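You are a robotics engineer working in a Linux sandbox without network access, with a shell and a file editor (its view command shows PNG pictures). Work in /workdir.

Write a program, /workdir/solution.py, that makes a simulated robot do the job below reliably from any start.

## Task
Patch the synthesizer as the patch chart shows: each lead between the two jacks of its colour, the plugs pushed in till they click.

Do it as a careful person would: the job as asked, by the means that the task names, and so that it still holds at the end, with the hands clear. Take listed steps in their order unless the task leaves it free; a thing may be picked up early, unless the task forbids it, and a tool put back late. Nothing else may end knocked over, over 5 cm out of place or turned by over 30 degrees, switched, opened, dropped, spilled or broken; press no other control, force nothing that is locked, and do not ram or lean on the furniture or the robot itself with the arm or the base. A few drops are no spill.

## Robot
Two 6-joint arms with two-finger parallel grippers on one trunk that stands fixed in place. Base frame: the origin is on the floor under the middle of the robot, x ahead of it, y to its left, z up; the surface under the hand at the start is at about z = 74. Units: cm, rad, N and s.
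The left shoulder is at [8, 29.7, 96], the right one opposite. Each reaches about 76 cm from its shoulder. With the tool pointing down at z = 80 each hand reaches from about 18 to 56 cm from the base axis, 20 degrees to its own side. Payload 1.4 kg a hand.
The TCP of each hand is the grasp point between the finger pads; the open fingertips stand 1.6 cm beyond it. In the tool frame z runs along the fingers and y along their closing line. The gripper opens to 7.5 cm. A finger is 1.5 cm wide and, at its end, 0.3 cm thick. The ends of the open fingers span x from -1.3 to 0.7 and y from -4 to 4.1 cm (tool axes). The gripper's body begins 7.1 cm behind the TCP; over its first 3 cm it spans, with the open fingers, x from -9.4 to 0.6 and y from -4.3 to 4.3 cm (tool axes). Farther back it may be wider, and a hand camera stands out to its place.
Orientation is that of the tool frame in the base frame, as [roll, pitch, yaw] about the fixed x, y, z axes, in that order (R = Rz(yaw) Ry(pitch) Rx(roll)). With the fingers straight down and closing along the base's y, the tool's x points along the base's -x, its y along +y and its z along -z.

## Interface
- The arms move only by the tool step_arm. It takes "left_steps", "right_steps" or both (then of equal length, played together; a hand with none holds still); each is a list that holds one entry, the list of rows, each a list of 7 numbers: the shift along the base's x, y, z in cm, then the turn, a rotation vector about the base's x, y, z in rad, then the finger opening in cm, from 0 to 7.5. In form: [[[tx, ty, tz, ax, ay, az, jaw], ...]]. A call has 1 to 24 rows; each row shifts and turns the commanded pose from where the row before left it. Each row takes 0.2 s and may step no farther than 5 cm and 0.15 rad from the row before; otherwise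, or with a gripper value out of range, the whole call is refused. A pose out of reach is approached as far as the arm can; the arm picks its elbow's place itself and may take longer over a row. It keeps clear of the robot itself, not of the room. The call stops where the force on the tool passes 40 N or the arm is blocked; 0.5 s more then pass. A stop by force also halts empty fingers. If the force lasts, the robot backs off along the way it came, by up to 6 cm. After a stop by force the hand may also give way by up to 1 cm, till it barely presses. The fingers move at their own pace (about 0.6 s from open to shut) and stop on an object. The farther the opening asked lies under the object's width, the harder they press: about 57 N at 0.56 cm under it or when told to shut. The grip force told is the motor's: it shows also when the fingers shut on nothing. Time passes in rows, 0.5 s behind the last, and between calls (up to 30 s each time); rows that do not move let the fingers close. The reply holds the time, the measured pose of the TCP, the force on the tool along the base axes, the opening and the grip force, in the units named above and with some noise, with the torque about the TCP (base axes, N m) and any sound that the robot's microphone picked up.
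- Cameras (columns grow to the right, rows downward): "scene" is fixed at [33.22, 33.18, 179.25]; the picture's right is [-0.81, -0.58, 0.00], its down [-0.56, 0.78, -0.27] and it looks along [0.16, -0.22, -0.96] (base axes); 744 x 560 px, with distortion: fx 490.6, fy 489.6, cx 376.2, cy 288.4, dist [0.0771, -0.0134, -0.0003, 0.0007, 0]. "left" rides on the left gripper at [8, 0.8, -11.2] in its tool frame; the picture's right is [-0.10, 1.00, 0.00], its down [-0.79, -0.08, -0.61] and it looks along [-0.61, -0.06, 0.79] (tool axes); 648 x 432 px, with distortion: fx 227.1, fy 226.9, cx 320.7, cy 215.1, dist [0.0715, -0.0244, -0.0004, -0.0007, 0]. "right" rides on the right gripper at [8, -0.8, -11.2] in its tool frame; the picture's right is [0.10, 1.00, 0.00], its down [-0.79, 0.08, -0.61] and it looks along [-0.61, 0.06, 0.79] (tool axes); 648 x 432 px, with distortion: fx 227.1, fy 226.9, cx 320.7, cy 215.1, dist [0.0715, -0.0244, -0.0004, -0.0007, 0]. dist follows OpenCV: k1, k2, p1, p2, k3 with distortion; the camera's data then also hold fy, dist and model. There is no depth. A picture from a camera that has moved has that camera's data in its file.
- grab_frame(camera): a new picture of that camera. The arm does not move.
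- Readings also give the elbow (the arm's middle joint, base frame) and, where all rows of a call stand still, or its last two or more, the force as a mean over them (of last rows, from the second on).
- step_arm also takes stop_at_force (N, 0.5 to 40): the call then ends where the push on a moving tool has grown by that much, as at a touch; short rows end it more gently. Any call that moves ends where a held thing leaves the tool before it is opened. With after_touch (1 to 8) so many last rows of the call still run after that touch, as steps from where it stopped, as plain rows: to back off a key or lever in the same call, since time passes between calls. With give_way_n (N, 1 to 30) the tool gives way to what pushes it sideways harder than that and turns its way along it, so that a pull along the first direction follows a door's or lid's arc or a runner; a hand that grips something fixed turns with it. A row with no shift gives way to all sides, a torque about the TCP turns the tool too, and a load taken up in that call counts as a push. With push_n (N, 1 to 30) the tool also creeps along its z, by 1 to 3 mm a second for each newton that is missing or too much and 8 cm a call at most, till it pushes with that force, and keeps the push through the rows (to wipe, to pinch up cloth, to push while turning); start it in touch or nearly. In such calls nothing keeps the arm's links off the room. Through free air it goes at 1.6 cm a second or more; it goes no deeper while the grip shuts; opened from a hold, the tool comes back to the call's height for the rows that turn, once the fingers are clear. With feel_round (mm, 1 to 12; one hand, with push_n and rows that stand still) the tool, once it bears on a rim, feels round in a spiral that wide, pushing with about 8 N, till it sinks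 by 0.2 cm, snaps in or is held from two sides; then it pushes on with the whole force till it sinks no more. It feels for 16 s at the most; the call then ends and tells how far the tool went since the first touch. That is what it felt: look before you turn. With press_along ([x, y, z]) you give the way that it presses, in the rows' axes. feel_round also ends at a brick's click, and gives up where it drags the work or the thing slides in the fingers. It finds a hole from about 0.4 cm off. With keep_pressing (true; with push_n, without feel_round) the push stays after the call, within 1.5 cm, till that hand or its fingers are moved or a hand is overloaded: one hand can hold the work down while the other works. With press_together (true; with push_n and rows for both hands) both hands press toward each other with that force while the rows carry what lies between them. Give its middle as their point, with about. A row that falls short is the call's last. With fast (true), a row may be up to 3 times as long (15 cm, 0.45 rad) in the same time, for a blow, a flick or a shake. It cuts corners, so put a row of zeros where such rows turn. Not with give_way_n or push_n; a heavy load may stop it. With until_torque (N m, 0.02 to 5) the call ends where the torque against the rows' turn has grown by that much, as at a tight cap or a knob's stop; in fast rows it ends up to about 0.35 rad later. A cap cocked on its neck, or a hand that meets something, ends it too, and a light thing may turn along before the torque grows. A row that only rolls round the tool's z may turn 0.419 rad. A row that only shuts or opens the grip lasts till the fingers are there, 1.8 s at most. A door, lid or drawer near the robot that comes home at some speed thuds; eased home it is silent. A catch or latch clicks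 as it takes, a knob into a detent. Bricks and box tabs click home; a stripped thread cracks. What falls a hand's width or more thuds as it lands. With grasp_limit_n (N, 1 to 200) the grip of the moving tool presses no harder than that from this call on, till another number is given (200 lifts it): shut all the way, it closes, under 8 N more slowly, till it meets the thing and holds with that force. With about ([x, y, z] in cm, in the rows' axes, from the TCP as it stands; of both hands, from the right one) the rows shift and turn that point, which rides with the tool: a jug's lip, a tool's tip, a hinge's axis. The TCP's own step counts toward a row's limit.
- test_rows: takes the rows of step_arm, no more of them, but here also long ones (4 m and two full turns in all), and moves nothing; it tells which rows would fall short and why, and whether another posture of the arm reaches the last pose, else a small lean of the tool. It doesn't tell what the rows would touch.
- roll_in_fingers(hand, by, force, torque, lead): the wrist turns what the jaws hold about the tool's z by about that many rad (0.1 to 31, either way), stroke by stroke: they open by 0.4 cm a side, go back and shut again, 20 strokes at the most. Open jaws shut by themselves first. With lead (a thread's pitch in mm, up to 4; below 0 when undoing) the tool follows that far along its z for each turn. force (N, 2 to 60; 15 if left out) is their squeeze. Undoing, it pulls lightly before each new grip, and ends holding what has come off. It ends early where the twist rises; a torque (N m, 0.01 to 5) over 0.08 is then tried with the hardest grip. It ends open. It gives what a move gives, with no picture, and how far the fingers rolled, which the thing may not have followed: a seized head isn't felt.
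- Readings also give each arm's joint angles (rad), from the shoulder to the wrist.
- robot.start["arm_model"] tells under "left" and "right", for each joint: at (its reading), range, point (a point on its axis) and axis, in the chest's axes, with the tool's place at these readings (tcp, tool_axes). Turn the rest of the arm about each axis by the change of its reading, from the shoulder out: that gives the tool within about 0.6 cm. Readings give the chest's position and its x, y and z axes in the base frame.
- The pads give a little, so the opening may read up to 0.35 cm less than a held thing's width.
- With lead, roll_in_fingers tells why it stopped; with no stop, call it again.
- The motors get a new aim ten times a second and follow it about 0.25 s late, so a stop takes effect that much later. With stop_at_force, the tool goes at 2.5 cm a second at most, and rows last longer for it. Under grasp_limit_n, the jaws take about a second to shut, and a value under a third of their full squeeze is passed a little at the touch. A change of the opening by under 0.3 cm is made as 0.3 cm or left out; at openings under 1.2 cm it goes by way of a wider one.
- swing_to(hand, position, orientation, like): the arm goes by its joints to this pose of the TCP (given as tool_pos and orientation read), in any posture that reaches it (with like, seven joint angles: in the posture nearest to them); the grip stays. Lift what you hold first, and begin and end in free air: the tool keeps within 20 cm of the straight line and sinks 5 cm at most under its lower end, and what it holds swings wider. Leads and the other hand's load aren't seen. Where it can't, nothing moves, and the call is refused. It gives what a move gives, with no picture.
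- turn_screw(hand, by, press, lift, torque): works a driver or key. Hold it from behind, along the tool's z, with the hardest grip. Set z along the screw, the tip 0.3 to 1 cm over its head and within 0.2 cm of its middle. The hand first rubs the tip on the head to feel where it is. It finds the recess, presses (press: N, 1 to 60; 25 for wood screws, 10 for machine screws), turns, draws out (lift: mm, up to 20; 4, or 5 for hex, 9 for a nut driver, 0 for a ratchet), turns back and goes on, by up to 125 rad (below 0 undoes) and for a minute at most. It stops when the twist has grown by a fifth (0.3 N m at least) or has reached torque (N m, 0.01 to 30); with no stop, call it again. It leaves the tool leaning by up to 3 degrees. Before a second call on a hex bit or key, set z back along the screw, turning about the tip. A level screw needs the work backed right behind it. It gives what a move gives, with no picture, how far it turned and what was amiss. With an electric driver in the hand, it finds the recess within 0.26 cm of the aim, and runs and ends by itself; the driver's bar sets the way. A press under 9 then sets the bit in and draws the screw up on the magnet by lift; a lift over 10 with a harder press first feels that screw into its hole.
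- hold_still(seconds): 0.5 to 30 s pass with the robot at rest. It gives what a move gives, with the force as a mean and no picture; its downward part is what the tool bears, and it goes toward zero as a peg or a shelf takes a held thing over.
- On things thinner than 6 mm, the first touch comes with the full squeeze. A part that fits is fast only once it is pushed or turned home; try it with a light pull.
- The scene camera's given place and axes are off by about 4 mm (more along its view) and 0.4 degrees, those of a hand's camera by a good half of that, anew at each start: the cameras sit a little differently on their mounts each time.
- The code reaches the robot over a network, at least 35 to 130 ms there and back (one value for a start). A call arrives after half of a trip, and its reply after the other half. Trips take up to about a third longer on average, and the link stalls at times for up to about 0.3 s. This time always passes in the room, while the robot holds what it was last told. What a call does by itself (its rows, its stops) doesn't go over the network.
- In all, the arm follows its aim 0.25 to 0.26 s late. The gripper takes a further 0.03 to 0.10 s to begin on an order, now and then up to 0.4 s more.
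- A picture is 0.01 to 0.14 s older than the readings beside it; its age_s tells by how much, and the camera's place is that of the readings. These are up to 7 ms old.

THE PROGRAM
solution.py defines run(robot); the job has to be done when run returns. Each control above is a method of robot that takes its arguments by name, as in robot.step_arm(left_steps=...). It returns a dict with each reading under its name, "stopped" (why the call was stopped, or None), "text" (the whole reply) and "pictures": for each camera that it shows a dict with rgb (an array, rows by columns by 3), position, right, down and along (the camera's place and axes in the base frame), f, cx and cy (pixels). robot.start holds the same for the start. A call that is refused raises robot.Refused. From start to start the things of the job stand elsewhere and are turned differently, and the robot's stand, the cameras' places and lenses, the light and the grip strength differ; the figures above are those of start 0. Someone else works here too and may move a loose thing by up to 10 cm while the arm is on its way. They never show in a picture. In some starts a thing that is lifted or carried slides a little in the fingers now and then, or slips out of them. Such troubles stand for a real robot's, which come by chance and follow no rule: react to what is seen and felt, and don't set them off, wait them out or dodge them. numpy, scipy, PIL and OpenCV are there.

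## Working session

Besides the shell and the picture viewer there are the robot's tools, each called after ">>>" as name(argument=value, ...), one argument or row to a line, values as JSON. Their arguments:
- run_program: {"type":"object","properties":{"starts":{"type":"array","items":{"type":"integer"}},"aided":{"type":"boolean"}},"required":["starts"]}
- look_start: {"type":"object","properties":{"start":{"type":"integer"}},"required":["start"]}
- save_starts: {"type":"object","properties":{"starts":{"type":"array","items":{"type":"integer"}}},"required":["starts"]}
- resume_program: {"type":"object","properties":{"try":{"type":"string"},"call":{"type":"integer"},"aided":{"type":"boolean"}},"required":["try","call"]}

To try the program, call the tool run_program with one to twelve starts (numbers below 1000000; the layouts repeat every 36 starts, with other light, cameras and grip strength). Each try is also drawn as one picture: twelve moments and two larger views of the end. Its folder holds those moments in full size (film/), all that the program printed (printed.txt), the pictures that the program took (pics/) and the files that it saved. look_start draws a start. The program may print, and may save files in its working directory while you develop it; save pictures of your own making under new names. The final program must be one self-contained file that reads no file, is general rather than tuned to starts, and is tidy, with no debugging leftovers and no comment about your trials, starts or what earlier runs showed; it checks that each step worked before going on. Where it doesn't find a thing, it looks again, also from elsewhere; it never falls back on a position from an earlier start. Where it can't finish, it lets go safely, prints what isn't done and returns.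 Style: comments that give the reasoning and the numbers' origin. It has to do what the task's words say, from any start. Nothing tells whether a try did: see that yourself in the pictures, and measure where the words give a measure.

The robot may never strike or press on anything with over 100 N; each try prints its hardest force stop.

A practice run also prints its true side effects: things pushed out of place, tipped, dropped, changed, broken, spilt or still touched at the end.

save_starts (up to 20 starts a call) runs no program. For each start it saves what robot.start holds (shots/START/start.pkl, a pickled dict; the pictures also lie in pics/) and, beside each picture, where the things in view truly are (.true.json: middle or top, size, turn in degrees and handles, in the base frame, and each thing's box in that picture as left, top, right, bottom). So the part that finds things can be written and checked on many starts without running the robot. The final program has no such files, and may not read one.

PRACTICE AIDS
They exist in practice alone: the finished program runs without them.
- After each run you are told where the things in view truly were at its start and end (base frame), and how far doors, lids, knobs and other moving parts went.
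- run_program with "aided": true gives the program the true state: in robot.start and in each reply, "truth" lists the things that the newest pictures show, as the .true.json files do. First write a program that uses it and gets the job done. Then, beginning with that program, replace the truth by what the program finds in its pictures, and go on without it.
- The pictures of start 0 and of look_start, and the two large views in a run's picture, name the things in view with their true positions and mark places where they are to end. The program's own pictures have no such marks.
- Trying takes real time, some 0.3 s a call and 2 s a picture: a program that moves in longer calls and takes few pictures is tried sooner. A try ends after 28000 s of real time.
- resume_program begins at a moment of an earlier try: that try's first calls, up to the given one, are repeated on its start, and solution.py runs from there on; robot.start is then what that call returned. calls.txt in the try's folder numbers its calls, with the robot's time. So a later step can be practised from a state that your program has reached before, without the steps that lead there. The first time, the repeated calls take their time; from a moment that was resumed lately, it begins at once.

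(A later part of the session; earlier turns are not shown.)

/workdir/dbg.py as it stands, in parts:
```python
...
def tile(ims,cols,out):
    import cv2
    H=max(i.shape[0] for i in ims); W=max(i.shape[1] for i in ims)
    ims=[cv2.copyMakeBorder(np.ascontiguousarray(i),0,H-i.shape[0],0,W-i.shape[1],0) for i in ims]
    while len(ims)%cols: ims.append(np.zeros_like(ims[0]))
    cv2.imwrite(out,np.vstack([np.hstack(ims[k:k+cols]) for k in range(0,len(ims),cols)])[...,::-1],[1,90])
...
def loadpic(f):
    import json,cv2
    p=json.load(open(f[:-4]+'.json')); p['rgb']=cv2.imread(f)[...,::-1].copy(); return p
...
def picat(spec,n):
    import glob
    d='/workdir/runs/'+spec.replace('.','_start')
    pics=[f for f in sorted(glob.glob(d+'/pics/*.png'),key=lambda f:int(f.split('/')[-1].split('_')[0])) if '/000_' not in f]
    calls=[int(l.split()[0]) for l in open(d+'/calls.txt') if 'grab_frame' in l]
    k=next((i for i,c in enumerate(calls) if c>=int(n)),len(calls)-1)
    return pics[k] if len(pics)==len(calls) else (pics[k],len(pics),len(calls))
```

```bash
cd /workdir && cat src/b_panel.py src/c_plug.py src/d_table.py
```

```text
# ---------------------------------------------------------------- the panel
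# Panel frame: origin amid the jacks, x toward the knobs, y to the left. Sizes as measured on
# rectified pictures of the synthesizer: jacks 4.4 by 4.0 cm apart, rings 1.9 cm across.

PANEL_Z = TABLE + 5.1
FAR, NEAR, HALF = 12.0, -7.0, 14.5
MODULES = ['SEQ', 'OSC', 'LFO', 'ENV', 'FILTER', 'AMP']
LABELS = [['PITCH', 'WIDTH', 'SINE', 'GATE', 'CUT', 'IN'],
          ['GATE', 'OUT', 'RAMP', 'OUT', 'IN', 'PAN'],
          ['TICK', 'PITCH', 'SYNC', 'FLIP', 'OUT', 'LEVEL']]
GRID = [(col, row) for row in range(3) for col in range(6)]


def jack_place(jack):
    return np.array([4.0 * (1 - jack[1]), 4.4 * (2.5 - jack[0]), 0.])


def jack_name(jack):
    return f'{MODULES[jack[0]]} {LABELS[jack[1]][jack[0]]}'


def panel_pose(x, y, yaw, z=PANEL_Z):
    return Pose([x, y, z], rot_z(yaw))


def panel_drawing(scale):
    """The red channel of the panel, its words drawn as bars of their length."""
    k = 40
    image = np.full((int((FAR - NEAR) * k), int(2 * HALF * k)), 55, np.uint8)

    def px(x, y):
        return int(round((HALF - y) * k - .5)), int(round((FAR - x) * k - .5))

    for s in (1, -1):
        cv2.rectangle(image, px(FAR, HALF * s), px(NEAR, 13.4 * s), 120, -1)
    for col, row in GRID:
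        x, y, _ = jack_place((col, row))
        word = 0.26 * len(LABELS[row][col])
        cv2.circle(image, px(x, y), int(0.95 * k), 135, -1)
        cv2.circle(image, px(x, y), int(0.35 * k), 25, -1)
        cv2.rectangle(image, px(x - 1.2, y + word), px(x - 1.85, y - word), 150, -1)
        if row == 0:
            word = 0.27 * len(MODULES[col]) + 0.15
            cv2.rectangle(image, px(7.1, y + 2.1), px(5.55, y - 2.1), 215, -1)
            cv2.rectangle(image, px(6.7, y + word), px(5.95, y - word), 165, -1)
            cv2.circle(image, px(10.1, y), int(0.95 * k), 25, -1)
    return cv2.resize(image, None, fx=scale / k, fy=scale / k, interpolation=cv2.INTER_AREA)


def detail(grey, fine, coarse):
    """Band-passed log brightness, which is the same in any light."""
    g = np.log(grey.astype(np.float32) + 25)
    return cv2.GaussianBlur(g, (0, 0), fine) - cv2.GaussianBlur(g, (0, 0), coarse)


def best_match(image, template):
    """Correlation, row and column of the template's best place; 0 if that lies on the rim."""
    grain = 0.01 * (np.indices(image.shape).sum(0) % 2)    # so that a blank area matches nothing
    m = cv2.matchTemplate(np.float32(image + grain), template, cv2.TM_CCOEFF_NORMED)
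    _, score, _, (col, row) = cv2.minMaxLoc(m)
    if not (0 < col < m.shape[1] - 1 and 0 < row < m.shape[0] - 1):
        return 0., row, col

    def vertex(a, b, c):
        return 0.5 * (a - c) / min(a - 2 * b + c, -1e-9)

    return score, row + vertex(*m[row - 1:row + 2, col]), col + vertex(*m[row, col - 1:col + 2])


def search_panel(view):
    """The synthesizer anywhere on the table before the robot: correlation and pose."""
    scale, template = 4, detail(panel_drawing(4), 0.8, 4)
    best = (0., None)
    for yaw in rad(np.arange(-40, 41, 2.)):
        frame = panel_pose(46, 0, yaw)
        image = view.plan(frame, (38, 52), (72, 104), scale)[..., 0]
        score, row, col = best_match(detail(image, 0.6, 4), template)
        if score > best[0]:
            best = score, Pose(frame.at([38 - row / scale - FAR, 52 - col / scale - HALF, 0]), frame.R)
    return best


def aim_roughly(view, panel):
    """Corrects a hand camera's pose that may be off by up to 9 degrees, on the whole panel."""
    scale = 3
    template = detail(panel_drawing(scale), 0.7, 3)[4 * scale:]    # without the knobs, which stand up
    soft = cv2.GaussianBlur(view.rgb[..., 0], (0, 0), 1)
    best = (-1., view)
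    for a in range(-9, 10, 3):
        for b in range(-9, 10, 3):
            for c in range(-9, 10, 3):
                trial = view.moved(view.pose.nudged(np.r_[0, 0, 0, rad([a, b, c])]))
                image = trial.plan(panel, (FAR - 4 + 7, HALF + 7), (15 + 14, 2 * HALF + 14), scale, soft)
                score, row, col = best_match(detail(image, 0.5, 3), template)
                if score > best[0]:
                    shift = panel.R @ [row / scale - 7, col / scale - 7, 0]
                    best = score, trial.moved(trial.pose.shifted(shift))
    return best[1]


DRAWN = detail(panel_drawing(10), 1.0, 12)


def panel_detail(view, panel, border=0):
    """The panel's map at 10 pixels a cm, with what is strongly coloured left blank: the leads."""
    image = view.plan(panel, (FAR + border, HALF + border), (FAR - NEAR + 2 * border, 2 * HALF + 2 * border), 10)
    # The panel's own colours lie on a line from its blue-grey to the cream of its words.
    chroma = cv2.GaussianBlur(tones(image)[..., 1:], (0, 0), 1) - np.float32(view.grey)
    coloured = np.hypot((chroma @ [0.39, 0.92] - 0.03) / 0.42, chroma @ [0.92, -0.39] / 0.18) > 1
    keep = np.float32(cv2.erode(np.uint8(~coloured & image.any(-1)), np.ones((5, 5)))) + 1e-4
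    g = np.log(image[..., 0].astype(np.float32) + 25)
    fine, coarse = (cv2.GaussianBlur(g * keep, (0, 0), s) / cv2.GaussianBlur(keep, (0, 0), s) for s in (0.7, 12))
    return (fine - coarse) * cv2.GaussianBlur(keep, (0, 0), 1)


def ring_drawing():
    r = np.hypot(*np.mgrid[-11:12, -11:12]) / 10
    grey = 52 + 78 * np.clip((0.95 - r) * 10 + .5, 0, 1) - 110 * np.clip((0.35 - r) * 10 + .5, 0, 1)
    return cv2.GaussianBlur(grey.astype(np.float32), (0, 0), 1.0)


# Patches of the panel: their middle, and their size in mm up, down and to either side.
JACKS = [(jack_place(jack), (13, 20, 17)) for jack in GRID]
GAPS = [(np.array([6.3, 4.4 * k, 0]), (13, 13, 20)) for k in range(-2, 3)]
NAMES = [(np.array([6.3, 2.2 * k, 0]), (11, 11, 14)) for k in range(-5, 6)]
RINGS = [(jack_place(jack), (11, 11, 11)) for jack in GRID]
WORDS = [(jack_place(jack) - [1.6, 0, 0], (6, 7, 15)) for jack in GRID]


def find_marks(view, panel, reach, patches, face):
    """Panel points and their pixels, by patches cut from the panel's face or else by the drawn ring."""
    image, n = panel_detail(view, panel, 2), int(reach * 10)
    points, pixels = [], []
    for place, (up, down, side) in patches:
        r, c = int((FAR - place[0]) * 10), int((HALF - place[1]) * 10)
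        template = ring_drawing() if face is None else face[r - up:r + down + 1, c - side:c + side + 1]
        score, row, col = best_match(image[r + 20 - up - n:r + 21 + down + n,
                                           c + 20 - side - n:c + 21 + side + n], template)
        start = np.array([FAR - (r + .5) / 10, HALF - (c + .5) / 10, 0]) if face is None else place
        pixel = view.pixel(panel.at(start - [(row - n) / 10, (col - n) / 10, 0]))
        if score > 0.55 and view.inside(pixel, 6):
            points.append(place)
            pixels.append(pixel)
    return np.array(points), np.array(pixels)


def laid_on(view, panel, points, pixels):
    """The panel shifted and turned on the table so that its points show at these pixels."""
    def moved(x):
        return panel * panel_pose(*x, 0)

    return moved(least_squares(lambda x: (view.pixel(moved(x).at(points)) - pixels).ravel(), np.zeros(3)).x)


def whole(seen):
    """Whether a fit has jacks in all rows and columns, so that it can't be one jack aside."""
    return seen is not None and len(seen[1]) >= 10 and (np.ptp(seen[1], axis=0)[:2] > [7, 21]).all()


def fit_panel(view, panel, slack, face=None):
    """Refits the camera's pose to the panel; slack is its doubt in cm and rad. Till the panel's own
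    face is known, the drawing serves, and last the rings alone, as the drawn words are inexact.
    Gives the refitted view and the marks that agree with it, or None."""
    weight = 0.3 / np.repeat(slack, 3)
    x = np.zeros(6)
    stages = [(1.4, JACKS + GAPS, DRAWN), (0.8, JACKS + GAPS, DRAWN), (0.4, RINGS, None)]
    if face is not None:
        stages = [(1.4, JACKS + NAMES, face), (0.7, JACKS + NAMES, face), (0.4, RINGS + WORDS + NAMES, face)]
    for stage in stages:
        points, pixels = find_marks(view.moved(view.pose.nudged(x)), panel, *stage)
        if len(points) < 4:
            return None

        def misfit(x):
            return np.r_[(view.moved(view.pose.nudged(x)).pixel(panel.at(points)) - pixels).ravel(), x * weight]

        for loss in ('soft_l1', 'cauchy'):
            x = least_squares(misfit, x, loss=loss, f_scale=0.7, x_scale=np.repeat(slack, 3), max_nfev=30).x
    good = np.linalg.norm(misfit(x)[:-6].reshape(-1, 2), axis=1) < 1
    return (view.moved(view.pose.nudged(x)), points[good], pixels[good]) if good.sum() >= 4 else None


# ---------------------------------------------------------------- plugs in pictures
# Measured on close pictures: a pin 3 cm long and 0.6 thick, a barrel 3 cm long and 1.4 thick,
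# then a tapered sleeve of 1.2 cm.

PIN_LENGTH, TO_MIDDLE, BARREL_RADIUS = 3.0, 4.5, 0.7

# Each lead's chroma (red against green, yellow against blue, in log units) beside the table's.
HUES = {'red': (0.67, 0.46), 'orange': (0.40, 0.74), 'yellow': (0.12, 0.87), 'green': (-0.39, 0.17),
        'blue': (-0.23, -0.60), 'purple': (0.27, -0.37), 'pink': (0.33, 0.02), 'white': (0.03, 0.04)}
TO_TONES = np.array([[1, 1, 1], [1, -1, 0], [1, 1, -2]]) / np.array([[3], [2 ** .5], [6 ** .5]])


class Plug:
    """A plug by the middle of its barrel and the way that its pin points."""

    def __init__(self, middle, way):
        self.middle, self.way = np.asarray(middle, float), unit(way)

    @property
    def tip(self):
        return self.middle + TO_MIDDLE * self.way

    @property
    def cable_end(self):
        return self.middle - 2.7 * self.way

    def under(self, pose):
        return Plug(pose.at(self.middle), pose.R @ self.way)

    def frame(self, side):
        """Origin at the tip, z along the pin, y as near as may be to `side`."""
        x = unit(np.cross(side, self.way))
        return Pose(self.tip, np.array([x, np.cross(self.way, x), self.way]).T)


def tones(rgb):
    """Log brightness and chroma."""
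    return cv2.transform(np.log(rgb.astype(np.float32) + 10), TO_TONES)


def hue_of(chroma):
    return min(HUES, key=lambda name: norm(chroma - HUES[name]))


def likeness(tone, colour, ground, strict):
    """From 0 to 1, how much pixels look like the lead; ground is the tone of what lies behind."""
    chroma, hue = tone[..., 1:], np.array(HUES[colour], np.float32)
    if colour == 'white':
        pale = np.clip(2 - np.linalg.norm(chroma - hue, axis=-1) / (0.13 if strict else 0.2), 0, 1)
        return pale * np.clip((tone[..., 0] - ground) / 0.25, 0, 1)
    along = chroma @ hue / (hue @ hue)
    aside = np.abs(chroma @ np.array([-hue[1], hue[0]]) / (hue @ hue)) / np.maximum(along, 0.1)
    return np.clip(along / 0.3 - 1, 0, 1) * np.clip(2 - aside / (0.25 if strict else 0.45), 0, 1)


def probe_weights():
    """Points of a plug's outline and inside as mixes of the pixels of three places on its axis
    (0.3, 3 and 6 cm from the tip) and of steps of 1 cm aside, ahead and ahead as foreshortened."""
    def mix(s, aside=0., ahead=0., bulge=0., place=1.):
        t = (s - 0.3) / 2.7 if s < 3 else (s - 3) / 3
        share = [1 - t, t, 0] if s < 3 else [0, 1 - t, t]
        return np.outer([place, aside, ahead, bulge], share).ravel()

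    rim = [(0.3, 0, 0.3, 0, 0, 1)] * 2    # from the tip, aside, ahead, bulge, normal aside, normal ahead
    for k in (1, -1):
        rim += [(0.3, 0.21 * k, 0.21, 0, 0.7 * k, 0.7)]
        rim += [(s, 0.3 * k, 0, 0, k, 0) for s in (0.5, 1., 1.5, 2.1)]
        rim += [(3., a * k, 0, (0.49 - a * a) ** .5, 0.2 * k, 1) for a in (0.42, 0.52)]
        rim += [(s, 0.7 * k, 0, 0, k, 0) for s in (3.2, 3.6, 4.1, 4.6, 5.2, 5.8)]
        rim += [(6., a * k, 0, -(0.49 - a * a) ** .5, 0.2 * k, -1) for a in (0.52, 0.58)]
        rim += [(7., 0.32 * k, 0, 0, k, 0)]
    fill = [(s, a, 1) for s in (3.3, 4.1, 4.9, 5.7) for a in (-0.45, 0, 0.45)] + [(6.7, 0, 1), (7.3, 0, 1)]
    fill += [(s, a, -1) for s in (3.3, 4.5, 5.7) for a in (-1.05, 1.05)]
    fill += [(s, 0, -2) for s in (0.6, 1.2, 1.8)] + [(7.2, a, -1) for a in (-0.7, 0.7)]
    return (np.array([r[0] for r in rim]), np.array([mix(*r[:4]) for r in rim]),
            np.array([mix(r[0], r[4], r[5], place=0) for r in rim]),
            np.array([f[0] for f in fill]), np.array([mix(*f[:2]) for f in fill]), np.array([f[2] for f in fill]))


RIM_AT, RIM, RIM_NORMAL, FILL_AT, FILL, FILL_SIGN = probe_weights()


def probe(image, uv):
    uv = np.clip(uv, -9, 9999).astype(np.float32)
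    return cv2.remap(image, uv[..., 0], uv[..., 1], cv2.INTER_LINEAR, borderMode=cv2.BORDER_REPLICATE)


class Sight:
    """Rates poses of a plug on one picture, by the edges along its outline and by its colour."""
    rim = fill = slice(None)    # the probes in use
    full_edge = 0.7             # the contrast from which an edge counts in full

    def __init__(self, view, colour, near, strict=False):
        self.view = view
        self.scale = view.f[0] / max(view.pose.local(near)[2], 3)
        self.tone = tones(cv2.GaussianBlur(view.rgb, (0, 0), 0.6)) - np.float32([0, *view.grey])
        self.sharp = self.tone * np.float32([1, 1.3, 1.3])
        self.soft = cv2.GaussianBlur(self.sharp, (0, 0), max(0.6, 0.12 * self.scale))
        ring = near + 3 * np.array([view.pose.R @ level(a) for a in np.arange(0, 6.2, 0.1)])
        self.around = probe(self.tone, view.pixel(ring[None]))[0]
        self.like = likeness(self.tone, colour, np.percentile(self.around[:, 0], 60), strict).astype(np.float32)

    def anchors(self, middles, ways):
        axis = middles[:, None] + ways[:, None] * (TO_MIDDLE - np.array([0.3, 3., 6.]))[:, None]
        ray = unit(axis - self.view.pose.p)
        aside = unit(np.cross(ways[:, None], ray))
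        at, right, ahead = self.view.pixel(np.stack([axis, axis + 0.5 * aside, axis + 0.5 * np.cross(ray, aside)]))
        slant = np.abs((ray * ways[:, None]).sum(-1, keepdims=True))
        return np.concatenate([at, 2 * (right - at), 2 * (ahead - at), 2 * (ahead - at) * slant], 1)

    def edges(self, anchors, fine):
        reach = max(0.9 / self.scale, 0.07) if fine else max(1.2 / self.scale, 0.2)
        image = self.sharp if fine else self.soft
        inner, outer = (probe(image, (RIM + k * reach * RIM_NORMAL)[self.rim] @ anchors) for k in (-1, 1))
        return np.sqrt(0.7 * np.minimum(np.linalg.norm(inner - outer, axis=-1) / self.full_edge, 1))

    def rate(self, middles, ways, fine=True):
        anchors, sign = self.anchors(middles, ways), FILL_SIGN[self.fill]
        colour = probe(self.like, FILL[self.fill] @ anchors) @ (sign / (sign > 0).sum())
        return self.edges(anchors, fine).mean(1) + 0.5 * colour

    def chroma(self, plug):
        uv = FILL[FILL_SIGN > 0] @ self.anchors(plug.middle[None], plug.way[None])
        return np.median(probe(self.tone, uv)[0, :, 1:], 0)


class HeldSight(Sight):
    """For a plug between fingers; `shown` is the stretch, in cm from its tip, that they leave free."""

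    def __init__(self, view, colour, near, shown):
        super().__init__(view, colour, near)
        self.rim = (RIM_AT >= shown[0]) & (RIM_AT <= shown[1])
        self.fill = (FILL_AT >= shown[0]) & (FILL_AT <= shown[1])
        self.own = self.like
        if colour == 'white':
            # Its shaded side is a grey with faint edges: lighter than the fingers, unlike the wall.
            light = self.around[:, 0] > np.percentile(self.around[:, 0], 70) - 0.4
            apart = self.tone - np.median(self.around[light], 0)
            self.own, self.full_edge = np.clip(apart[..., 0] / 0.2 + 4.5, 0, 1), 0.25
            self.like = self.own * np.clip(np.linalg.norm(apart * np.float32([1, 2, 2]), axis=-1) / 0.15 - 0.3, 0, 1)

    def edges(self, anchors, fine):
        """The barrel's edges count only with its colour inside them, lest they cling to a finger's."""
        own = probe(self.own, (RIM - (0.15 if fine else 0.2) * RIM_NORMAL)[self.rim] @ anchors)
        return super().edges(anchors, fine) * np.where(RIM_AT[self.rim] < PIN_LENGTH, 1, 0.2 + 0.8 * own)


def doubts(shift, lean, shift_axes=np.eye(3), lean_axes=np.eye(3)):
    """Standard deviations of a plug's middle (cm) and of its way (rad) along the columns of the axes."""
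    return np.block([[shift_axes * shift, np.zeros((3, 3))], [np.zeros((3, 3)), lean_axes * lean]])


def ray_axes(view, point):
    """Axes of which the third runs from the camera to the point."""
    return Plug(point, point - view.pose.p).frame(view.pose.R[:, 0]).R


def fit_plug(sights, guess, doubt, tries=5000):
    """The plug's pose that suits all sights and the guess best, and its mean rating. Many poses
    are drawn round the guess; the best are then mixed, which follows the long ridge in depth."""
    rng = np.random.default_rng(0)

    def poses(z):
        x = z @ doubt.T
        return guess.middle + x[:, :3], unit(guess.way + x[:, 3:])

    def merit(z, fine):
        return sum(sight.rate(*poses(z), fine) for sight in sights) - 0.006 * (z ** 2).sum(1)

    z = rng.normal(size=(tries, 6)) * 1.2
    jitter = np.array([0.3] * 3 + [0.1] * 3) / np.maximum(np.linalg.norm(doubt, axis=0), [0.3] * 3 + [0.1] * 3)
    for k in range(16):
        best = z[np.argsort(-merit(z, k > 4))[:40 if k < 6 else 20]]
        a, b, c = best[rng.integers(len(best), size=(3, 400))]
        z = np.vstack([best, a + (b - c) * rng.uniform(0, 0.9, (400, 1))
                       + rng.normal(size=(400, 6)) * jitter * 0.75 ** k])
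    middle, way = poses(best[:5].mean(0, keepdims=True))
    return Plug(middle[0], way[0]), float(np.mean([sight.rate(middle, way)[0] for sight in sights]))


# ---------------------------------------------------------------- leads on the table

LYING = TABLE + BARREL_RADIUS


def table_chroma(view, panel):
    """The chroma of the bare table beside the synthesizer: the camera's white balance."""
    x, y = np.mgrid[-14:16:0.5, -30:30:0.5]
    beside = (np.abs(y) > HALF + 1) | (x < NEAR - 1)
    uv = view.pixel(panel.at(np.stack([x[beside], y[beside], np.full(beside.sum(), TABLE - PANEL_Z)], -1)))
    tone = probe(tones(cv2.GaussianBlur(view.rgb, (0, 0), 1)), uv[view.inside(uv)][None])[0]
    tone = tone[tone[:, 0] > np.percentile(tone[:, 0], 60) - 0.5]    # not the fingers, not the floor
    return np.median(tone[:, 1:], 0)


def finger_corners(jaw, side):
    """One finger's corners in the tool frame, from the robot's description and its outline in pictures."""
    return np.array([[x, side * (jaw / 2 + y), z] for z, thick, wide in ((1.6, 0.3, -0.5), (-6.4, 3., -9.4))
                     for x in (0.65, wide) for y in (0, thick)])


def outlines(view, panel, chart):
    """A mask of the pixels that the synthesizer, the chart and the camera's own gripper take up."""
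    mask = np.zeros(view.rgb.shape[:2], np.uint8)
    bodies = [panel.at([[x, y, z] for x in (NEAR, FAR) for y in (-HALF, HALF) for z in (0, TABLE - PANEL_Z)]),
              chart.at([[x, y * (CARD_HALF + 1.5), 0] for x in (-1, CARD_TOP + 1) for y in (-1, 1)])]
    if view.hand:
        plate = [[x, y, z] for x in (0.6, -9.4) for y in (-5, 5) for z in (-6.4, -12)]
        bodies += [view.tool.at(part) for part in (finger_corners(view.jaw, 1), finger_corners(view.jaw, -1), plate)]
    for corners in bodies:
        edges = np.array([a + (b - a) * t for a in corners for b in corners for t in (0, 0.17, 0.33, 0.5)])
        edges = edges[view.pose.local(edges)[:, 2] > 3]
        if len(edges):
            cv2.fillConvexPoly(mask, cv2.convexHull(np.int32(view.pixel(edges))), 1)
    return mask


def lying_plugs(view, colour, centre, size, hidden, height=LYING):
    """Plugs of that colour that lie level within a square round the centre: (rating, plug), best first."""
    scale, corner = 4, centre[:2] + size / 2
    ground = Pose([0, 0, height], np.eye(3))
    soft = cv2.GaussianBlur(view.rgb, (0, 0), 0.6)
    tone = tones(view.plan(ground, corner, (size, size), scale, soft)) - np.float32([0, *view.grey])
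    around = cv2.medianBlur(np.uint8(np.clip(tone * 40 + [0, 128, 128], 0, 255)), 21)
    around = (around.astype(np.float32) - np.float32([0, 128, 128])) / 40
    like = likeness(tone, colour, around[..., 0], True).astype(np.float32)
    blob = cv2.GaussianBlur(like, (0, 0), 0.45 * scale) - cv2.GaussianBlur(like, (0, 0), 1.5 * scale)
    blob *= view.plan(ground, corner, (size, size), scale, 1 - hidden)
    rows, cols = np.nonzero((blob == cv2.dilate(blob, np.ones((7, 7)))) & (blob > 0.25))
    found = []
    for k in np.argsort(-blob[rows, cols])[:10]:
        spot = np.r_[corner - (np.array([rows[k], cols[k]]) + .5) / scale, height]
        if any(norm(spot - plug.middle) < 1.9 for _, plug in found):
            continue
        sight = Sight(view, colour, spot, strict=True)
        ways = np.repeat([level(a) for a in np.arange(32) * np.pi / 16], 9, 0)
        middles = spot + ways * np.tile(np.linspace(-1.6, 1.6, 9), 32)[:, None]
        rough = sight.rate(middles, ways, False)
        if rough.max() < 0.6:
            continue
        first = np.argmax(rough)
        opposite = np.argmax(rough - 9 * (ways @ ways[first] > -0.8))
        plug, rating = max((fit_plug([sight], Plug(middles[n], ways[n]), doubts([0.4, 0.4, 0], [0.2, 0.2, 0]), 300)
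                            for n in (first, opposite)), key=lambda fit: fit[1])
        # A plug has one even ground on both sides; floorboards and cardboard have a colour, the table none.
        aside = np.cross(UP, plug.way)
        beside = np.array([[plug.middle + plug.way * a + aside * b for a in range(-2, 6) for b in (-1.5, 1.5)]])
        apart = np.abs(probe(sight.tone, view.pixel(beside))[0] - around[rows[k], cols[k]]) / [0.35, 0.12, 0.12]
        rating -= 0.5 * (apart.max(1) > 1).mean() + np.clip(norm(around[rows[k], cols[k], 1:]) - 0.15, 0, 0.2)
        ends = view.pixel(np.array([plug.middle + plug.way * a for a in (-2.5, 0, 3)]))
        if hue_of(sight.chroma(plug)) == colour and view.inside(ends).all() and not probe(hidden, ends[None]).any():
            found.append((rating, plug))
    return sorted(found, key=lambda pair: -pair[0])


def standing(view, colour, spot):
    """From 0 to 1, how clearly the barrel of a plug that is home shows just above the spot."""
    aside = unit(np.cross(UP, spot - view.pose.p))
    uv = view.pixel(np.array([[spot + up * UP + 0.35 * k * aside for up in (0.4, 1, 1.6) for k in (-1, 0, 1)]]))
    tone = tones(view.rgb) - np.float32([0, *view.grey])
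    around = probe(tone, view.pixel(np.array([[spot + 2.2 * level(a) for a in np.arange(0, 6.2, 0.2)]])))
    like = likeness(probe(tone, uv), colour, np.percentile(around[0, :, 0], 20) + 0.3, False)
    return float(np.sort(like[0] * view.inside(uv[0]))[:5].mean())
```

```bash
cd /workdir && cat w9.py w3.py t11.py dbg.py; cat ev.sh seg.sh; cat solution.py; ls runs | tail -30; df -h /workdir | tail -1
```

```text
from dbg import *
from core import *
def pin_evidence(view, colour, plug, shifts):
    """for the pin's end and the barrel's front, shifted along the picture of the axis"""
    tone = tones(cv2.GaussianBlur(view.rgb, (0, 0), 0.5)) - np.float32([0, *view.grey])
    out=[]
    for s in (0.3,3.):
        c=plug.tip-s*plug.way; ray=unit(c-view.pose.p); aside=unit(np.cross(plug.way,ray)); ahead=np.cross(ray,aside)
        def at(a,b): return probe(tone,view.pixel(c+(shifts[:,None]+np.asarray(b))[...,None]*ahead+np.asarray(a)[None,:,None]*aside))
        def contrast(p,q,full): return np.minimum(np.linalg.norm((p-q)*[1,1.5,1.5],axis=-1)/full,1)
        if s<1:
            a=rad(np.arange(-60,61,20))
            end=contrast(at(0.2*np.sin(a),0.2*np.cos(a)),at(0.41*np.sin(a),0.41*np.cos(a)),0.5)
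            k=np.array([-1,1,-1,1]); b=np.array([0,0,0.3,0.3])
            side=contrast(at(0.2*k,-b),at(0.41*k,-b),0.5)-contrast(at(0.2*k,b+0.4),at(0.41*k,b+0.4),0.5)
            out.append(np.sqrt(end).mean(1)*end.min(1)**0.0*0.5+end.mean(1)*0.5+0.4*side.mean(1))
        else:
            a=np.array([-0.55,-0.45,-0.2,0,0.2,0.45,0.55]); b=np.sqrt(0.49-a*a)*abs(ray@plug.way)
            inner,outer=at(a,b-0.1),at(a,b+0.1)
            if colour=='white':
                pale=likeness(inner,colour,np.median(at(a,b-0.7)[len(shifts)//2,:,0])-0.45,False)
                out.append((np.sqrt(contrast(inner,outer,0.4))*pale).mean(1))
            else:
                hue=np.float32(HUES[colour]); hue=hue/(hue@hue)
                out.append((np.clip((inner-outer)[...,1:]@hue/0.8,0,1)*likeness(at(a,b-0.25),colour,0,False)).mean(1))
    return out
def fit(c,views):
    p=c['plug']; shifts=np.arange(-1,1.001,0.025)
    ev=np.array([pin_evidence(v,c['colour'],p,shifts) for v in views])
    T,B=ev[:,0].mean(0),ev[:,1].mean(0)
    S=T[:,None]+B[None]-0.02*(shifts[None]/0.3)**2-0.02*((shifts[:,None]-shifts[None])/0.12)**2
    i,j=np.unravel_index(S.argmax(),S.shape); return shifts[i],shifts[j],T[i],B[j],T,B,shifts
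def centred(c,views):
    g=c['plug']; p,r=fit_plug([HeldSight(v,c['colour'],g.middle,(0,4.2)) for v in views],g,doubts([0.3,0.15,0],[0,0,0],ray_axes(views[0],g.middle)),500); return p.middle[1],r
if __name__=='__main__':
  D=pickle.load(open('data/held.pkl','rb')); D=[c for c in D if not c['retry']]
  if not os.path.exists('data/mid.pkl'):
    M={}
    for c in D:
        if c['first']: M.setdefault((c['spec'],c['hand']),[]).append(centred(c,c['views'][:2])[0])
    save(M,'data/mid.pkl')
    for k,v in M.items(): print(k,np.array(v))
  M=pickle.load(open('data/mid.pkl','rb'))
  a,b=int(sys.argv[1]),int(sys.argv[2]); ims=[]
  for i,c in list(enumerate(D))[a:b]:
    p=c['plug']=flat(c['plug'],np.median(M[c['spec'],c['hand']])); views=c['views'][:3]; ta,tb,st,sb,T,B,shifts=fit(c,views); row=[]
    for v in views[:2]:
        u=v.pixel(p.tip).round().astype(int)-[9,12]; im=cv2.resize(v.rgb[u[1]:u[1]+54,u[0]:u[0]+19],None,fx=4,fy=4,interpolation=cv2.INTER_CUBIC); im=np.uint8(255*(im/255.)**0.7)
        ys=[]
        for s,t,r in ((0.3,ta,0.3),(3.,tb,0.5)):
            cc=p.tip-s*p.way; ray=unit(cc-v.pose.p); aside=unit(np.cross(p.way,ray)); ahead=np.cross(ray,aside); r=r if s<1 else 0.7*abs(ray@p.way)
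            q=(v.pixel(cc+(t+r)*ahead)-u+.5)*4-.5; y=int(q[1]); x=int(q[0]); cv2.line(im,(x-24,y),(x-15,y),(0,255,255),1); cv2.line(im,(x+15,y),(x+24,y),(0,255,255),1)
            ys.append((v.pixel(cc+(shifts[:,None]+r)*ahead)[:,1]-u[1]+.5)*4)
        row.append(im)
    g=np.zeros((216,66,3),np.uint8)
    for y,E in zip(ys,(T,B)): cv2.polylines(g,[np.int32(np.c_[E*55+5,y])],False,(255,255,255),1)
    im=np.hstack(row+[g]); im=np.vstack([np.zeros((16,im.shape[1],3),np.uint8),im])
    cv2.putText(im,f"{i} n{len(c['pecks'])} {ta:.2f} {tb:.2f} / {st:.2f} {sb:.2f}",(3,12),0,0.42,(255,255,0),1); ims.append(im)
  tile(ims,8,'v/a.jpg')
# rebuild views of a run from its job pickles
from dbg import *
from core import *
import glob,re,cv2
def jobat(spec,n):
    d='/workdir/runs/'+spec.replace('.','_start')
    ks=sorted(int(os.path.basename(f)[:-4]) for f in glob.glob(d+'/st/*.pkl'))
    k=max([k for k in ks if k<=int(n)] or ks[:1]); return pickle.load(open(f'{d}/st/{k}.pkl','rb'))[1]
def viewat(spec,n,job=None):
    job=job or jobat(spec,n); f=picat(spec,n); name=f.split('_')[-1][:-4]; v=View(loadpic(f)); v.grey=job.rig.grey[name]
    if name=='scene': return job,v.moved(job.rig.scene_pose)
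    h=job.rig.hands[name]; v.hand=h; v.jaw=h.width; v.reading=v.pose*h.given_mount.inverse(); v.tool=h.true(v.reading)
    return job,v.moved(v.tool*h.mount)
def crop(v,centre,half,k,gamma=0.7):
    c=np.clip(v.pixel(centre),half,np.array(v.rgb.shape[1::-1])-half).astype(int)-half
    im=cv2.resize(v.rgb[c[1]:c[1]+2*half,c[0]:c[0]+2*half],None,fx=k,fy=k,interpolation=cv2.INTER_CUBIC)
    return np.uint8(255*(im/255.)**gamma),c
if __name__=='__main__':
    ims=[]
    for a in sys.argv[1:]:
        spec,ns=a.split(':')
        for n in ns.split(','):
            job,v=viewat(spec,n); p=v.hand.plug.under(v.tool)
            im,c=crop(v,p.middle+2*p.way,40,5); draw(im,v,p,5,(0,255,255),c); cv2.putText(im,f'{spec} #{n}',(3,14),0,0.5,(255,255,0),1); ims.append(im)
    tile(ims,4,'v/a.jpg')
from dbg import *
from core import *
import glob,core
ks=sorted(int(f.split('/')[1].split('_')[0]) for f in glob.glob('data/*_chart.view'))
CH=dict(red=((0,0),(1,2)),yellow=((0,1),(3,0)),green=((0,2),(2,2)),blue=((1,1),(4,1)),pink=((1,0),(2,0)),purple=((2,1),(4,0)),orange=((3,1),(5,2)),white=((5,0),(4,2)))
T={j:c for c,js in CH.items() for j in js}; S={}
t=time.time()
for k in ks:
    panel=pickle.load(open(f'cal{k}.pkl','rb'))[0]; out=[]
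    for n in ('scene','chart'):
        v=getview(f'data/{k}_{n}.view'); s,c=search_chart(v,panel); core.DEBUG[:]=[0]; m=read_chart(v,c)
        ok=m is not None and all(sorted(m.get(a,[]))==sorted(b) for a,b in CH.items())
        out+=['%.2f'%s,c.p,'%.0f'%np.degrees(np.arctan2(-c.R[0,1],c.R[1,1])),'ok' if ok else 'none' if m is None else 'WRONG']
        if s>0.5:
            for j,col,d in core.DEBUG[1:]: S.setdefault(T.get(j,'none'),[]).append(d)
    print(k,panel.p,*out)
    save(c,f'data/{k}_chartpose.pkl')
print(time.time()-t)
for c,a in S.items(): print(c,len(a),np.median(a,0),np.min(a,0),np.max(a,0))
import sys,pickle,time,os
sys.path.insert(0,'/workdir')
import numpy as np
np.set_printoptions(precision=2,suppress=True,linewidth=170)
class Wrap:
    """logs every call to log.txt"""
    def __init__(s,robot):
        s.r=robot; s.start=robot.start; s.Refused=robot.Refused; s.n=0; s.f=open('log.txt','w',buffering=1); s.truth=robot.start.get('truth'); s.t=0
        sys.stdout=s.f
    def __getattr__(s,name):
        def f(**kw):
            r=getattr(s.r,name)(**kw); s.n+=1
            if 'truth' in r: s.truth=r['truth']
            if 't' in r:
                s.t=r['t']
                ex={k[:40]:str(v)[:130] for k,v in r.items() if not any(k.endswith(e) for e in ['tool_pos','orientation','ft_force','wrist_torque','grip_width','grasp_force','joint angles','elbow',"tool's z of",'mean force']) and k not in ('text','t','pictures','truth','chest position','chest axes') and v is not None}
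                hs=[h for h in ('left','right') if h+'_steps' in kw] or ['left','right']
                print(f"  #{s.n} {r['t']}",*[f"{h[0]}:{r[h+'_tool_pos']} F{r[h+'_ft_force']} w{r[h+'_grip_width']}" for h in hs],{k:v for k,v in kw.items() if 'steps' not in k} or '',ex or '')
            else: print(f'  #{s.n}',name,kw)
            return r
        return f
def say(*a): print(*a,file=sys.__stdout__); print(*a)
def save(obj,name): pickle.dump(obj,open(name,'wb'))
def state(rig,robot,name,*more):
    save((robot.n,{n:{k:v for k,v in h.__dict__.items()} for n,h in rig.hands.items()},rig.scene_pose,more),name+'.pkl'); print('STATE',name,robot.n)
def restore(robot,f):
    import core
    n,hs,sp,more=pickle.load(open(f,'rb'))
    rig=object.__new__(core.Rig); rig.robot=robot; rig.scene_pose=sp; rig.hands={}; robot.n=n
    for k,d in hs.items(): h=object.__new__(core.Hand); h.__dict__=d; rig.hands[k]=h
    return (rig,)+more
def precal(rig,k):
    p,hs,rig.scene_pose=pickle.load(open(f'/workdir/cal{k}.pkl','rb'))
    for n,(o,m) in hs.items(): rig.hands[n].offsets,rig.hands[n].mount=o,m
    return p
def plugs(robot,colour):
    return sorted([np.array(t['centre']) for t in robot.truth if t['name']==colour+' plug'],key=lambda c:c[2])
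def startno(): return int(os.getcwd().split('start')[-1])
def keep(view,name):
    import cv2
    save((view.pose,{k:v for k,v in view.picture.items()},getattr(view,'reading',None),getattr(getattr(view,'hand',None),'name',None)),name+'.view')
def getview(f):
    import core
    pose,pic,reading,hand=pickle.load(open(f,'rb')); v=core.View(pic,pose); v.reading=reading; v.handname=hand; return v
def tile(ims,cols,out):
    import cv2
    H=max(i.shape[0] for i in ims); W=max(i.shape[1] for i in ims)
    ims=[cv2.copyMakeBorder(np.ascontiguousarray(i),0,H-i.shape[0],0,W-i.shape[1],0) for i in ims]
    while len(ims)%cols: ims.append(np.zeros_like(ims[0]))
    cv2.imwrite(out,np.vstack([np.hstack(ims[k:k+cols]) for k in range(0,len(ims),cols)])[...,::-1],[1,90])
def draw(im,view,plug,k=1,col=(0,255,255),off=(0,0)):
    import core,cv2
    s=object.__new__(core.Sight); s.view=view
    for u in (core.RIM@s.anchors(plug.middle[None],plug.way[None]))[0]:
        cv2.circle(im,tuple(int(round(x)) for x in ((u-off+.5)*k-.5)*16),8 if k<2 else 14,col,-1,cv2.LINE_AA,4)
def zoom(view,plugs,text='',half=50,k=3):
    import cv2
    c=np.clip(view.pixel(plugs[0].middle+plugs[0].way*0.9),half,np.array(view.rgb.shape[1::-1])-half).astype(int)-half
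    im=cv2.resize(view.rgb[c[1]:c[1]+2*half,c[0]:c[0]+2*half],None,fx=k,fy=k,interpolation=cv2.INTER_CUBIC)
    for p,col in zip(plugs,[(0,255,255),(255,255,0),(255,0,0)]): draw(im,view,p,k,col,c)
    cv2.putText(im,text,(3,12),0,0.42,(255,255,0),1); return im
def loadpic(f):
    import json,cv2
    p=json.load(open(f[:-4]+'.json')); p['rgb']=cv2.imread(f)[...,::-1].copy(); return p
ZOOMS=[]
def hook(robot):
    import core
    def trace(views,fits,guess):
        for v,(p,r) in zip(views,fits):
            ZOOMS.append(zoom(v,[p],f'#{robot.n} {v.hand.name[0] if v.hand else "s"} {r:.2f}',45,2.5))
            os.makedirs('z',exist_ok=True); import cv2; cv2.imwrite(f'z/{robot.n:04d}_{len(ZOOMS):03d}.jpg',ZOOMS[-1][...,::-1])
    core.trace=trace; core.mark=lambda job,c: dump(job,robot,c)
def dump(job,robot,name):
    r=job.rig.robot; job.rig.robot=None
    os.makedirs('st',exist_ok=True); save((robot.n,job),f'st/{robot.n}.pkl'); job.rig.robot=r; print('STATE',name,robot.n,[(h.name,h.hold) for h in job.hands],'t',robot.t,'real',round(time.time()-T0))
def undump(robot,f):
    n,job=pickle.load(open(f,'rb')); job.rig.robot=robot; robot.n=n; return job
T0=time.time()
def quick(robot,k):
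    import core
    rig=core.Rig(robot); job=core.Job(rig); job.panel=precal(rig,k); job.chart=pickle.load(open(f'/workdir/data/{k}_chartpose.pkl','rb'))
    job.face=pickle.load(open(f'/workdir/data/{k if k<12 else 1}_face.pkl','rb'))
    job.patch=dict(red=[(0,0),(1,2)],yellow=[(0,1),(3,0)],green=[(0,2),(2,2)],blue=[(1,1),(4,1)],pink=[(1,0),(2,0)],purple=[(2,1),(4,0)],orange=[(3,1),(5,2)],white=[(5,0),(4,2)])
    for n in rig.grey: rig.grey[n]=core.table_chroma(getview(f'/workdir/data/{k}_{n if n=="scene" else n+"0"}.view'),job.panel)
    return job
def picat(spec,n):
    import glob
    d='/workdir/runs/'+spec.replace('.','_start')
    pics=[f for f in sorted(glob.glob(d+'/pics/*.png'),key=lambda f:int(f.split('/')[-1].split('_')[0])) if '/000_' not in f]
    calls=[int(l.split()[0]) for l in open(d+'/calls.txt') if 'grab_frame' in l]
    k=next((i for i,c in enumerate(calls) if c>=int(n)),len(calls)-1)
    return pics[k] if len(pics)==len(calls) else (pics[k],len(pics),len(calls))
#!/bin/bash
# events only
for d in "$@"; do echo -n "== ${d##*start}"
grep -E "^STATE|lead:|come out|^PECK|^pushed|^caught|^inspected|stopped': '[^s]|force on|heard': '[^s]|out of reach|not done|^stopped|again" $d/log.txt | awk '/^STATE/{if($2!=c){printf "\n[%s #%s t%d] ",substr($2,1,3),$3,$(NF-2)}; c=$2; n=$3; next} /^caught/{if($2<0.45)printf "c%s ",$2; next} /^PECK snap/{printf "S "; next} /^PECK/{printf "p"; next} /^  #/{s=$0; sub(/.*(stopped|heard|out of reach)/,"",s); match($0,/(heard|stopped|out of reach).*/); printf "<%s %s> ",$1,substr($0,RSTART,70); next} {s=$0; gsub(/ +/," ",s); printf "<#%s %s> ",n,substr(s,1,70)}'; echo; done
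#!/bin/bash
# seg.sh run.start from to
awk -v a=$2 -v b=$3 '/^  #/{n=substr($1,2)+0} n>=a&&n<=b' runs/${1/./_start}/log.txt | sed -E "s/ F\[[^]]*\]//g; s/, 'press_along': \[0, 0, -1\]//; s/  +/ /g; s/grab_frame \{'camera': '(.)[a-z]*'\}/pic \1/" | cut -c1-${4:-170}
import sys; sys.path.insert(0,'/workdir')
from dev import *
def run(robot): guarded(robot,whole_job,secs=6000,troubles=5)
027_start5
027_start6
027_start7
027_start8
027_start9
028_start0
029_start0
029_start1
029_start10
029_start11
029_start2
029_start3
029_start4
029_start5
029_start6
029_start7
029_start8
029_start9
030_start36
030_start37
030_start38
030_start39
030_start40
030_start42
030_start43
030_start44
030_start45
030_start46
030_start47
030_start48
/dev/vda        252G  6.0G   76G   8% /
```

```bash
cd /workdir && ./ev.sh runs/030_start* | cut -c1-420 | grep -v -E '^\[[a-z]{3} #[0-9]+ t[0-9]+\] (p{0,2}S ){2}$'
```

```text
== 36<#17 out of reach, approached as fa': 'row 3 (row 3: joint 4 at its end (1 > <# the sightings of the synthesizer disagree; looking again> <# the sightings of the synthesizer disagree; looking again> 
[end #91 t165] 
== 37
[blu #329 t525] <#366 blue lead: the fingers missed the pin> ppS ppS 
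[pur #663 t1007] pS ppp<#747 pushed again snap> 
[end #899 t1344] <#899 the white plug has come out of AMP IN> 
== 38<# the chart cannot be read; looking again> <# the chart cannot be read; looking again> 
[end #785 t1264] <#785 the white plug has come out of AMP IN> 
== 39
[red #218 t341] <#245 red lead: the plug hangs out of reach> S S 
[pur #608 t942] p<#674 pushed again snap> p<#707 pushed again snap> 
[pin #728 t1126] ppp<#778 pushed again > <#778 pushed again > <#778 pink lead: the plug does not click into OSC WIDTH> <#821 inspected 1.12 [2.83 0.13 5.5 ] [3.25 0.15 6.05] [ 0.53 -0.01 0.85] [0> S ppppppp<#850 pushed again > <#850 pushed again > <#850 pink lead: the plug does not click into LFO SINE> <#920 heard': 'pop'}> <#920 inspected 1.12 [2.51 0.09 5. ] [2.43 0.18 5.73] [ 0.55 -0.01 0.83] [0.> pppppppp<#920 pi
[end #1035 t1511] 
== 40
[gre #35 t70] S p<#106 pushed again snap> 
[ora #126 t208] S p<#221 pushed again > <#221 pushed again > <#221 orange lead: the plug does not click into AMP LEVEL> <#248 inspected 1.11 [ 1.85 -0.02 5.86] [2.28 0.13 6.01] [ 0.43 -0.03 0.9 ] > p<#248 pushed again > <#248 pushed again > <#248 orange lead: the plug does not click into AMP LEVEL> <#279 inspected 1.1 [2.02 0.06 6.59] [2.69 0.08 7.1 ] [ 0.43 -0.01 0.9 ] [0.> S 
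[blu #381 t607] S pppppppp<#457 blue lead: the plug does not click into OSC OUT> <#518 inspected 1.01 [ 2.22 -0.02 4.55] [ 2.4 -0.49 4.32] [0.54 0.06 0.84] [> pppppppp<#518 blue lead: the plug does not click into OSC OUT> <#584 inspected 1.02 [2.16 0. 4.65] [ 2.17 -0.36 4.46] [0.54 0.05 0.84] [ 0.> ppp<#584 pushed again > <#584 pushed again > <#584 blue lead: the plug does not click into OSC OUT> <#635 out of reach, 
[whi #723 t1055] ppppppS p<#840 pushed again snap> 
[pur #945 t1373] <#974 purple lead: the plug hangs out of reach> 
[end #980 t1436] 
== 42<# the sightings of the synthesizer disagree; looking again> 
[ora #156 t252] S p<#233 pushed again snap> 
[red #253 t396] p<#305 pushed again snap> S 
[whi #439 t677] ppppppS p<#558 pushed again snap> 
[pur #665 t983] p<#715 pushed again snap> S 
[pin #762 t1123] ppppppp<#816 pushed again snap> ppp<#892 pushed again snap> 
[end #927 t1337] <#927 the white plug has come out of FILTER OUT> 
== 43
[gre #37 t79] <#40 out of reach, approached as f': 'row 1 (row 1: joint 4 at its end (1 i> <#37 green lead: a move fell short (out of reach)> <#44 out of reach, approached as f': 'row 2 (row 2: joint 4 at its end (1 i> p<#97 pushed again snap> S 
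[blu #334 t541] S p<#408 pushed again > <#408 pushed again > <#408 blue lead: the plug does not click into OSC OUT> <#434 inspected 1.1 [1.97 0.01 5.95] [2.58 0.11 6.12] [ 0.46 -0. 0.89] [ 0.4> S 
[whi #451 t717] pS ppppppp<#538 pushed again snap> 
[pin #780 t1189] p<#835 pushed again snap> p<#869 pushed again snap> 
[end #890 t1360] <#890 the white plug has come out of FILTER OUT> 
== 44
[end #814 t1197] 
== 45
[ora #117 t192] p<#166 pushed again snap> S 
[whi #397 t616] pS p<#483 pushed again snap> 
[pur #592 t902] S p<#669 pushed again snap> 
[pin #690 t1046] S pppppp<#766 pushed again snap> 
[end #821 t1216] 
== 46
[gre #43 t88] p<#93 pushed again snap> S 
[ora #138 t236] <#148 out of reach, approached as fa': 'row 2 (row 2: joint 4 at its end (1 > <#138 orange lead: a move fell short (out of reach)> S p<#251 pushed again snap> 
[red #272 t460] <#277 out of reach, approached as fa': 'row 6 (row 6: joint 4 at its end (1 > <#313 red lead: the plug hangs out of reach> ppS pS 
[blu #391 t635] c0.44 S pp<#468 pushed again > <#468 pushed again > <#468 blue lead: the plug does not click into OSC OUT> <#503 inspected 1.1 [3.9 0.08 4.74] [ 3.95 -0.06 5.2 ] [ 0.65 -0.02 0.76] [0> pppp<#503 blue lead: the plug gives way in the fingers> <#548 inspected 0.88 [ 3.53 -0.28 2.34] [ 4.66 -0.11 3.22] [ 0.69 -0.04 0.72> <#548 blue lead: the plug gives way in the fingers> <#578 heard': 'pop'}> <#578 blue 
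[end #590 t922] 
== 47<#32 out of reach, approached as f': 'row 1 (row 1: joint 4 at its end (1 i> 
[gre #35 t64] ppS pppppppp<#121 green lead: the plug does not click into LFO SYNC> <#182 inspected 1.01 [2.34 0.12 4.91] [1.7 0.15 4.91] [ 0.53 -0.02 0.85] [ 0> ppS 
[whi #503 t679] p<#555 pushed again snap> pppppppp<#587 white lead: the plug does not click into FILTER OUT> <#651 inspected 0.81 [ 2.01 -0.46 3.82] [2.07 0.07 4.08] [ 0.44 -0.06 0.9 ] > ppp<#651 pushed again snap> 
[pur #779 t1033] S p<#855 pushed again snap> 
[pin #876 t1171] <#880 out of reach, approached as fa': 'row 6 (row 6: joint 4 at its end (1 > <#876 pink lead: a move fell short (out of reach)> ppS S 
[end #987 t1327] <#987 the white plug has come out of FILTER OUT> 
== 48
[red #250 t382] pp<#299 pushed again snap> ppppS 
[blu #381 t555] c0.43 ppS pS 
[whi #491 t707] pp<#542 pushed again snap> ppS 
[yel #610 t871] pp<#666 pushed again snap> ppS 
[pur #733 t1045] ppS pppppppp<#847 purple lead: the plug does not click into LFO RAMP> <#908 inspected 1.07 [1.45 0.11 4.88] [1.54 0.18 5. ] [ 0.43 -0.02 0.9 ] [ 0> p<#908 pushed again > <#908 pushed again > <#908 purple lead: the plug does not click into LFO RAMP> <#939 inspected 1.09 [2.07 0.1 5.51] [2.65 0.16 6. ] [ 0.5 -0.03 0.87] [0.46> ppp<#939 pushed again > <#939 pushed again > <#939 purple lead: the plug doe
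[pin #1056 t1506] pppppppp<#1107 pink lead: the plug does not click into OSC WIDTH> 
[end #1170 t1644] 
```

```bash
cd /workdir && cat > x1.py <<'E'
from w3 import *
ims=[]
for n in (34,39,44,48,53,163):
    f=picat('030.38',n); im=loadpic(f)['rgb']; cv2.putText(im,str(n),(3,14),0,0.5,(255,255,0),1); ims.append(im)
tile(ims,3,'v/a.jpg')
E
python3 x1.py; grep -n -E "misfits|STATE|again|\{'" runs/030_start38/log.txt | grep -v "camera\|push_n" | head -8 | cut -c1-400
```

```text
32:misfits [0.1 0.9 0.8 0.7 0.8 0.5 1.1 0.5 0.7 0.8 0.8 0.5 0.7] [18, 17, 15, 18, 18, 18, 15, 17, 15, 18, 18, 18, 15]
62:the chart cannot be read; looking again
93:misfits [0.1 0.9 1.  0.6 1.  0.3 0.8 0.3 0.8 0.5 0.6 0.4 0.8] [18, 17, 15, 18, 18, 18, 15, 17, 15, 18, 18, 18, 15]
123:the chart cannot be read; looking again
154:misfits [0.1 1.  1.4 1.4 0.8 0.5 1.1 0.3 0.9 0.6 0.6 0.4 1.3] [18, 17, 15, 18, 18, 18, 15, 17, 15, 18, 18, 18, 15]
165:{'red': [(0, 0), (1, 2)], 'yellow': [(3, 0), (0, 1)], 'purple': [(4, 0), (2, 1)], 'white': [(5, 0), (4, 2)], 'blue': [(1, 1), (4, 1)], 'orange': [(3, 1), (5, 2)], 'green': [(0, 2), (2, 2)]} ['green', 'orange', 'red', 'blue', 'white', 'yellow', 'purple']
166:STATE green 159 [('left', None), ('right', None)] t 350.9 real 737
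179:STATE green 167 [('left', None), ('right', 'across')] t 364.6 real 762
```

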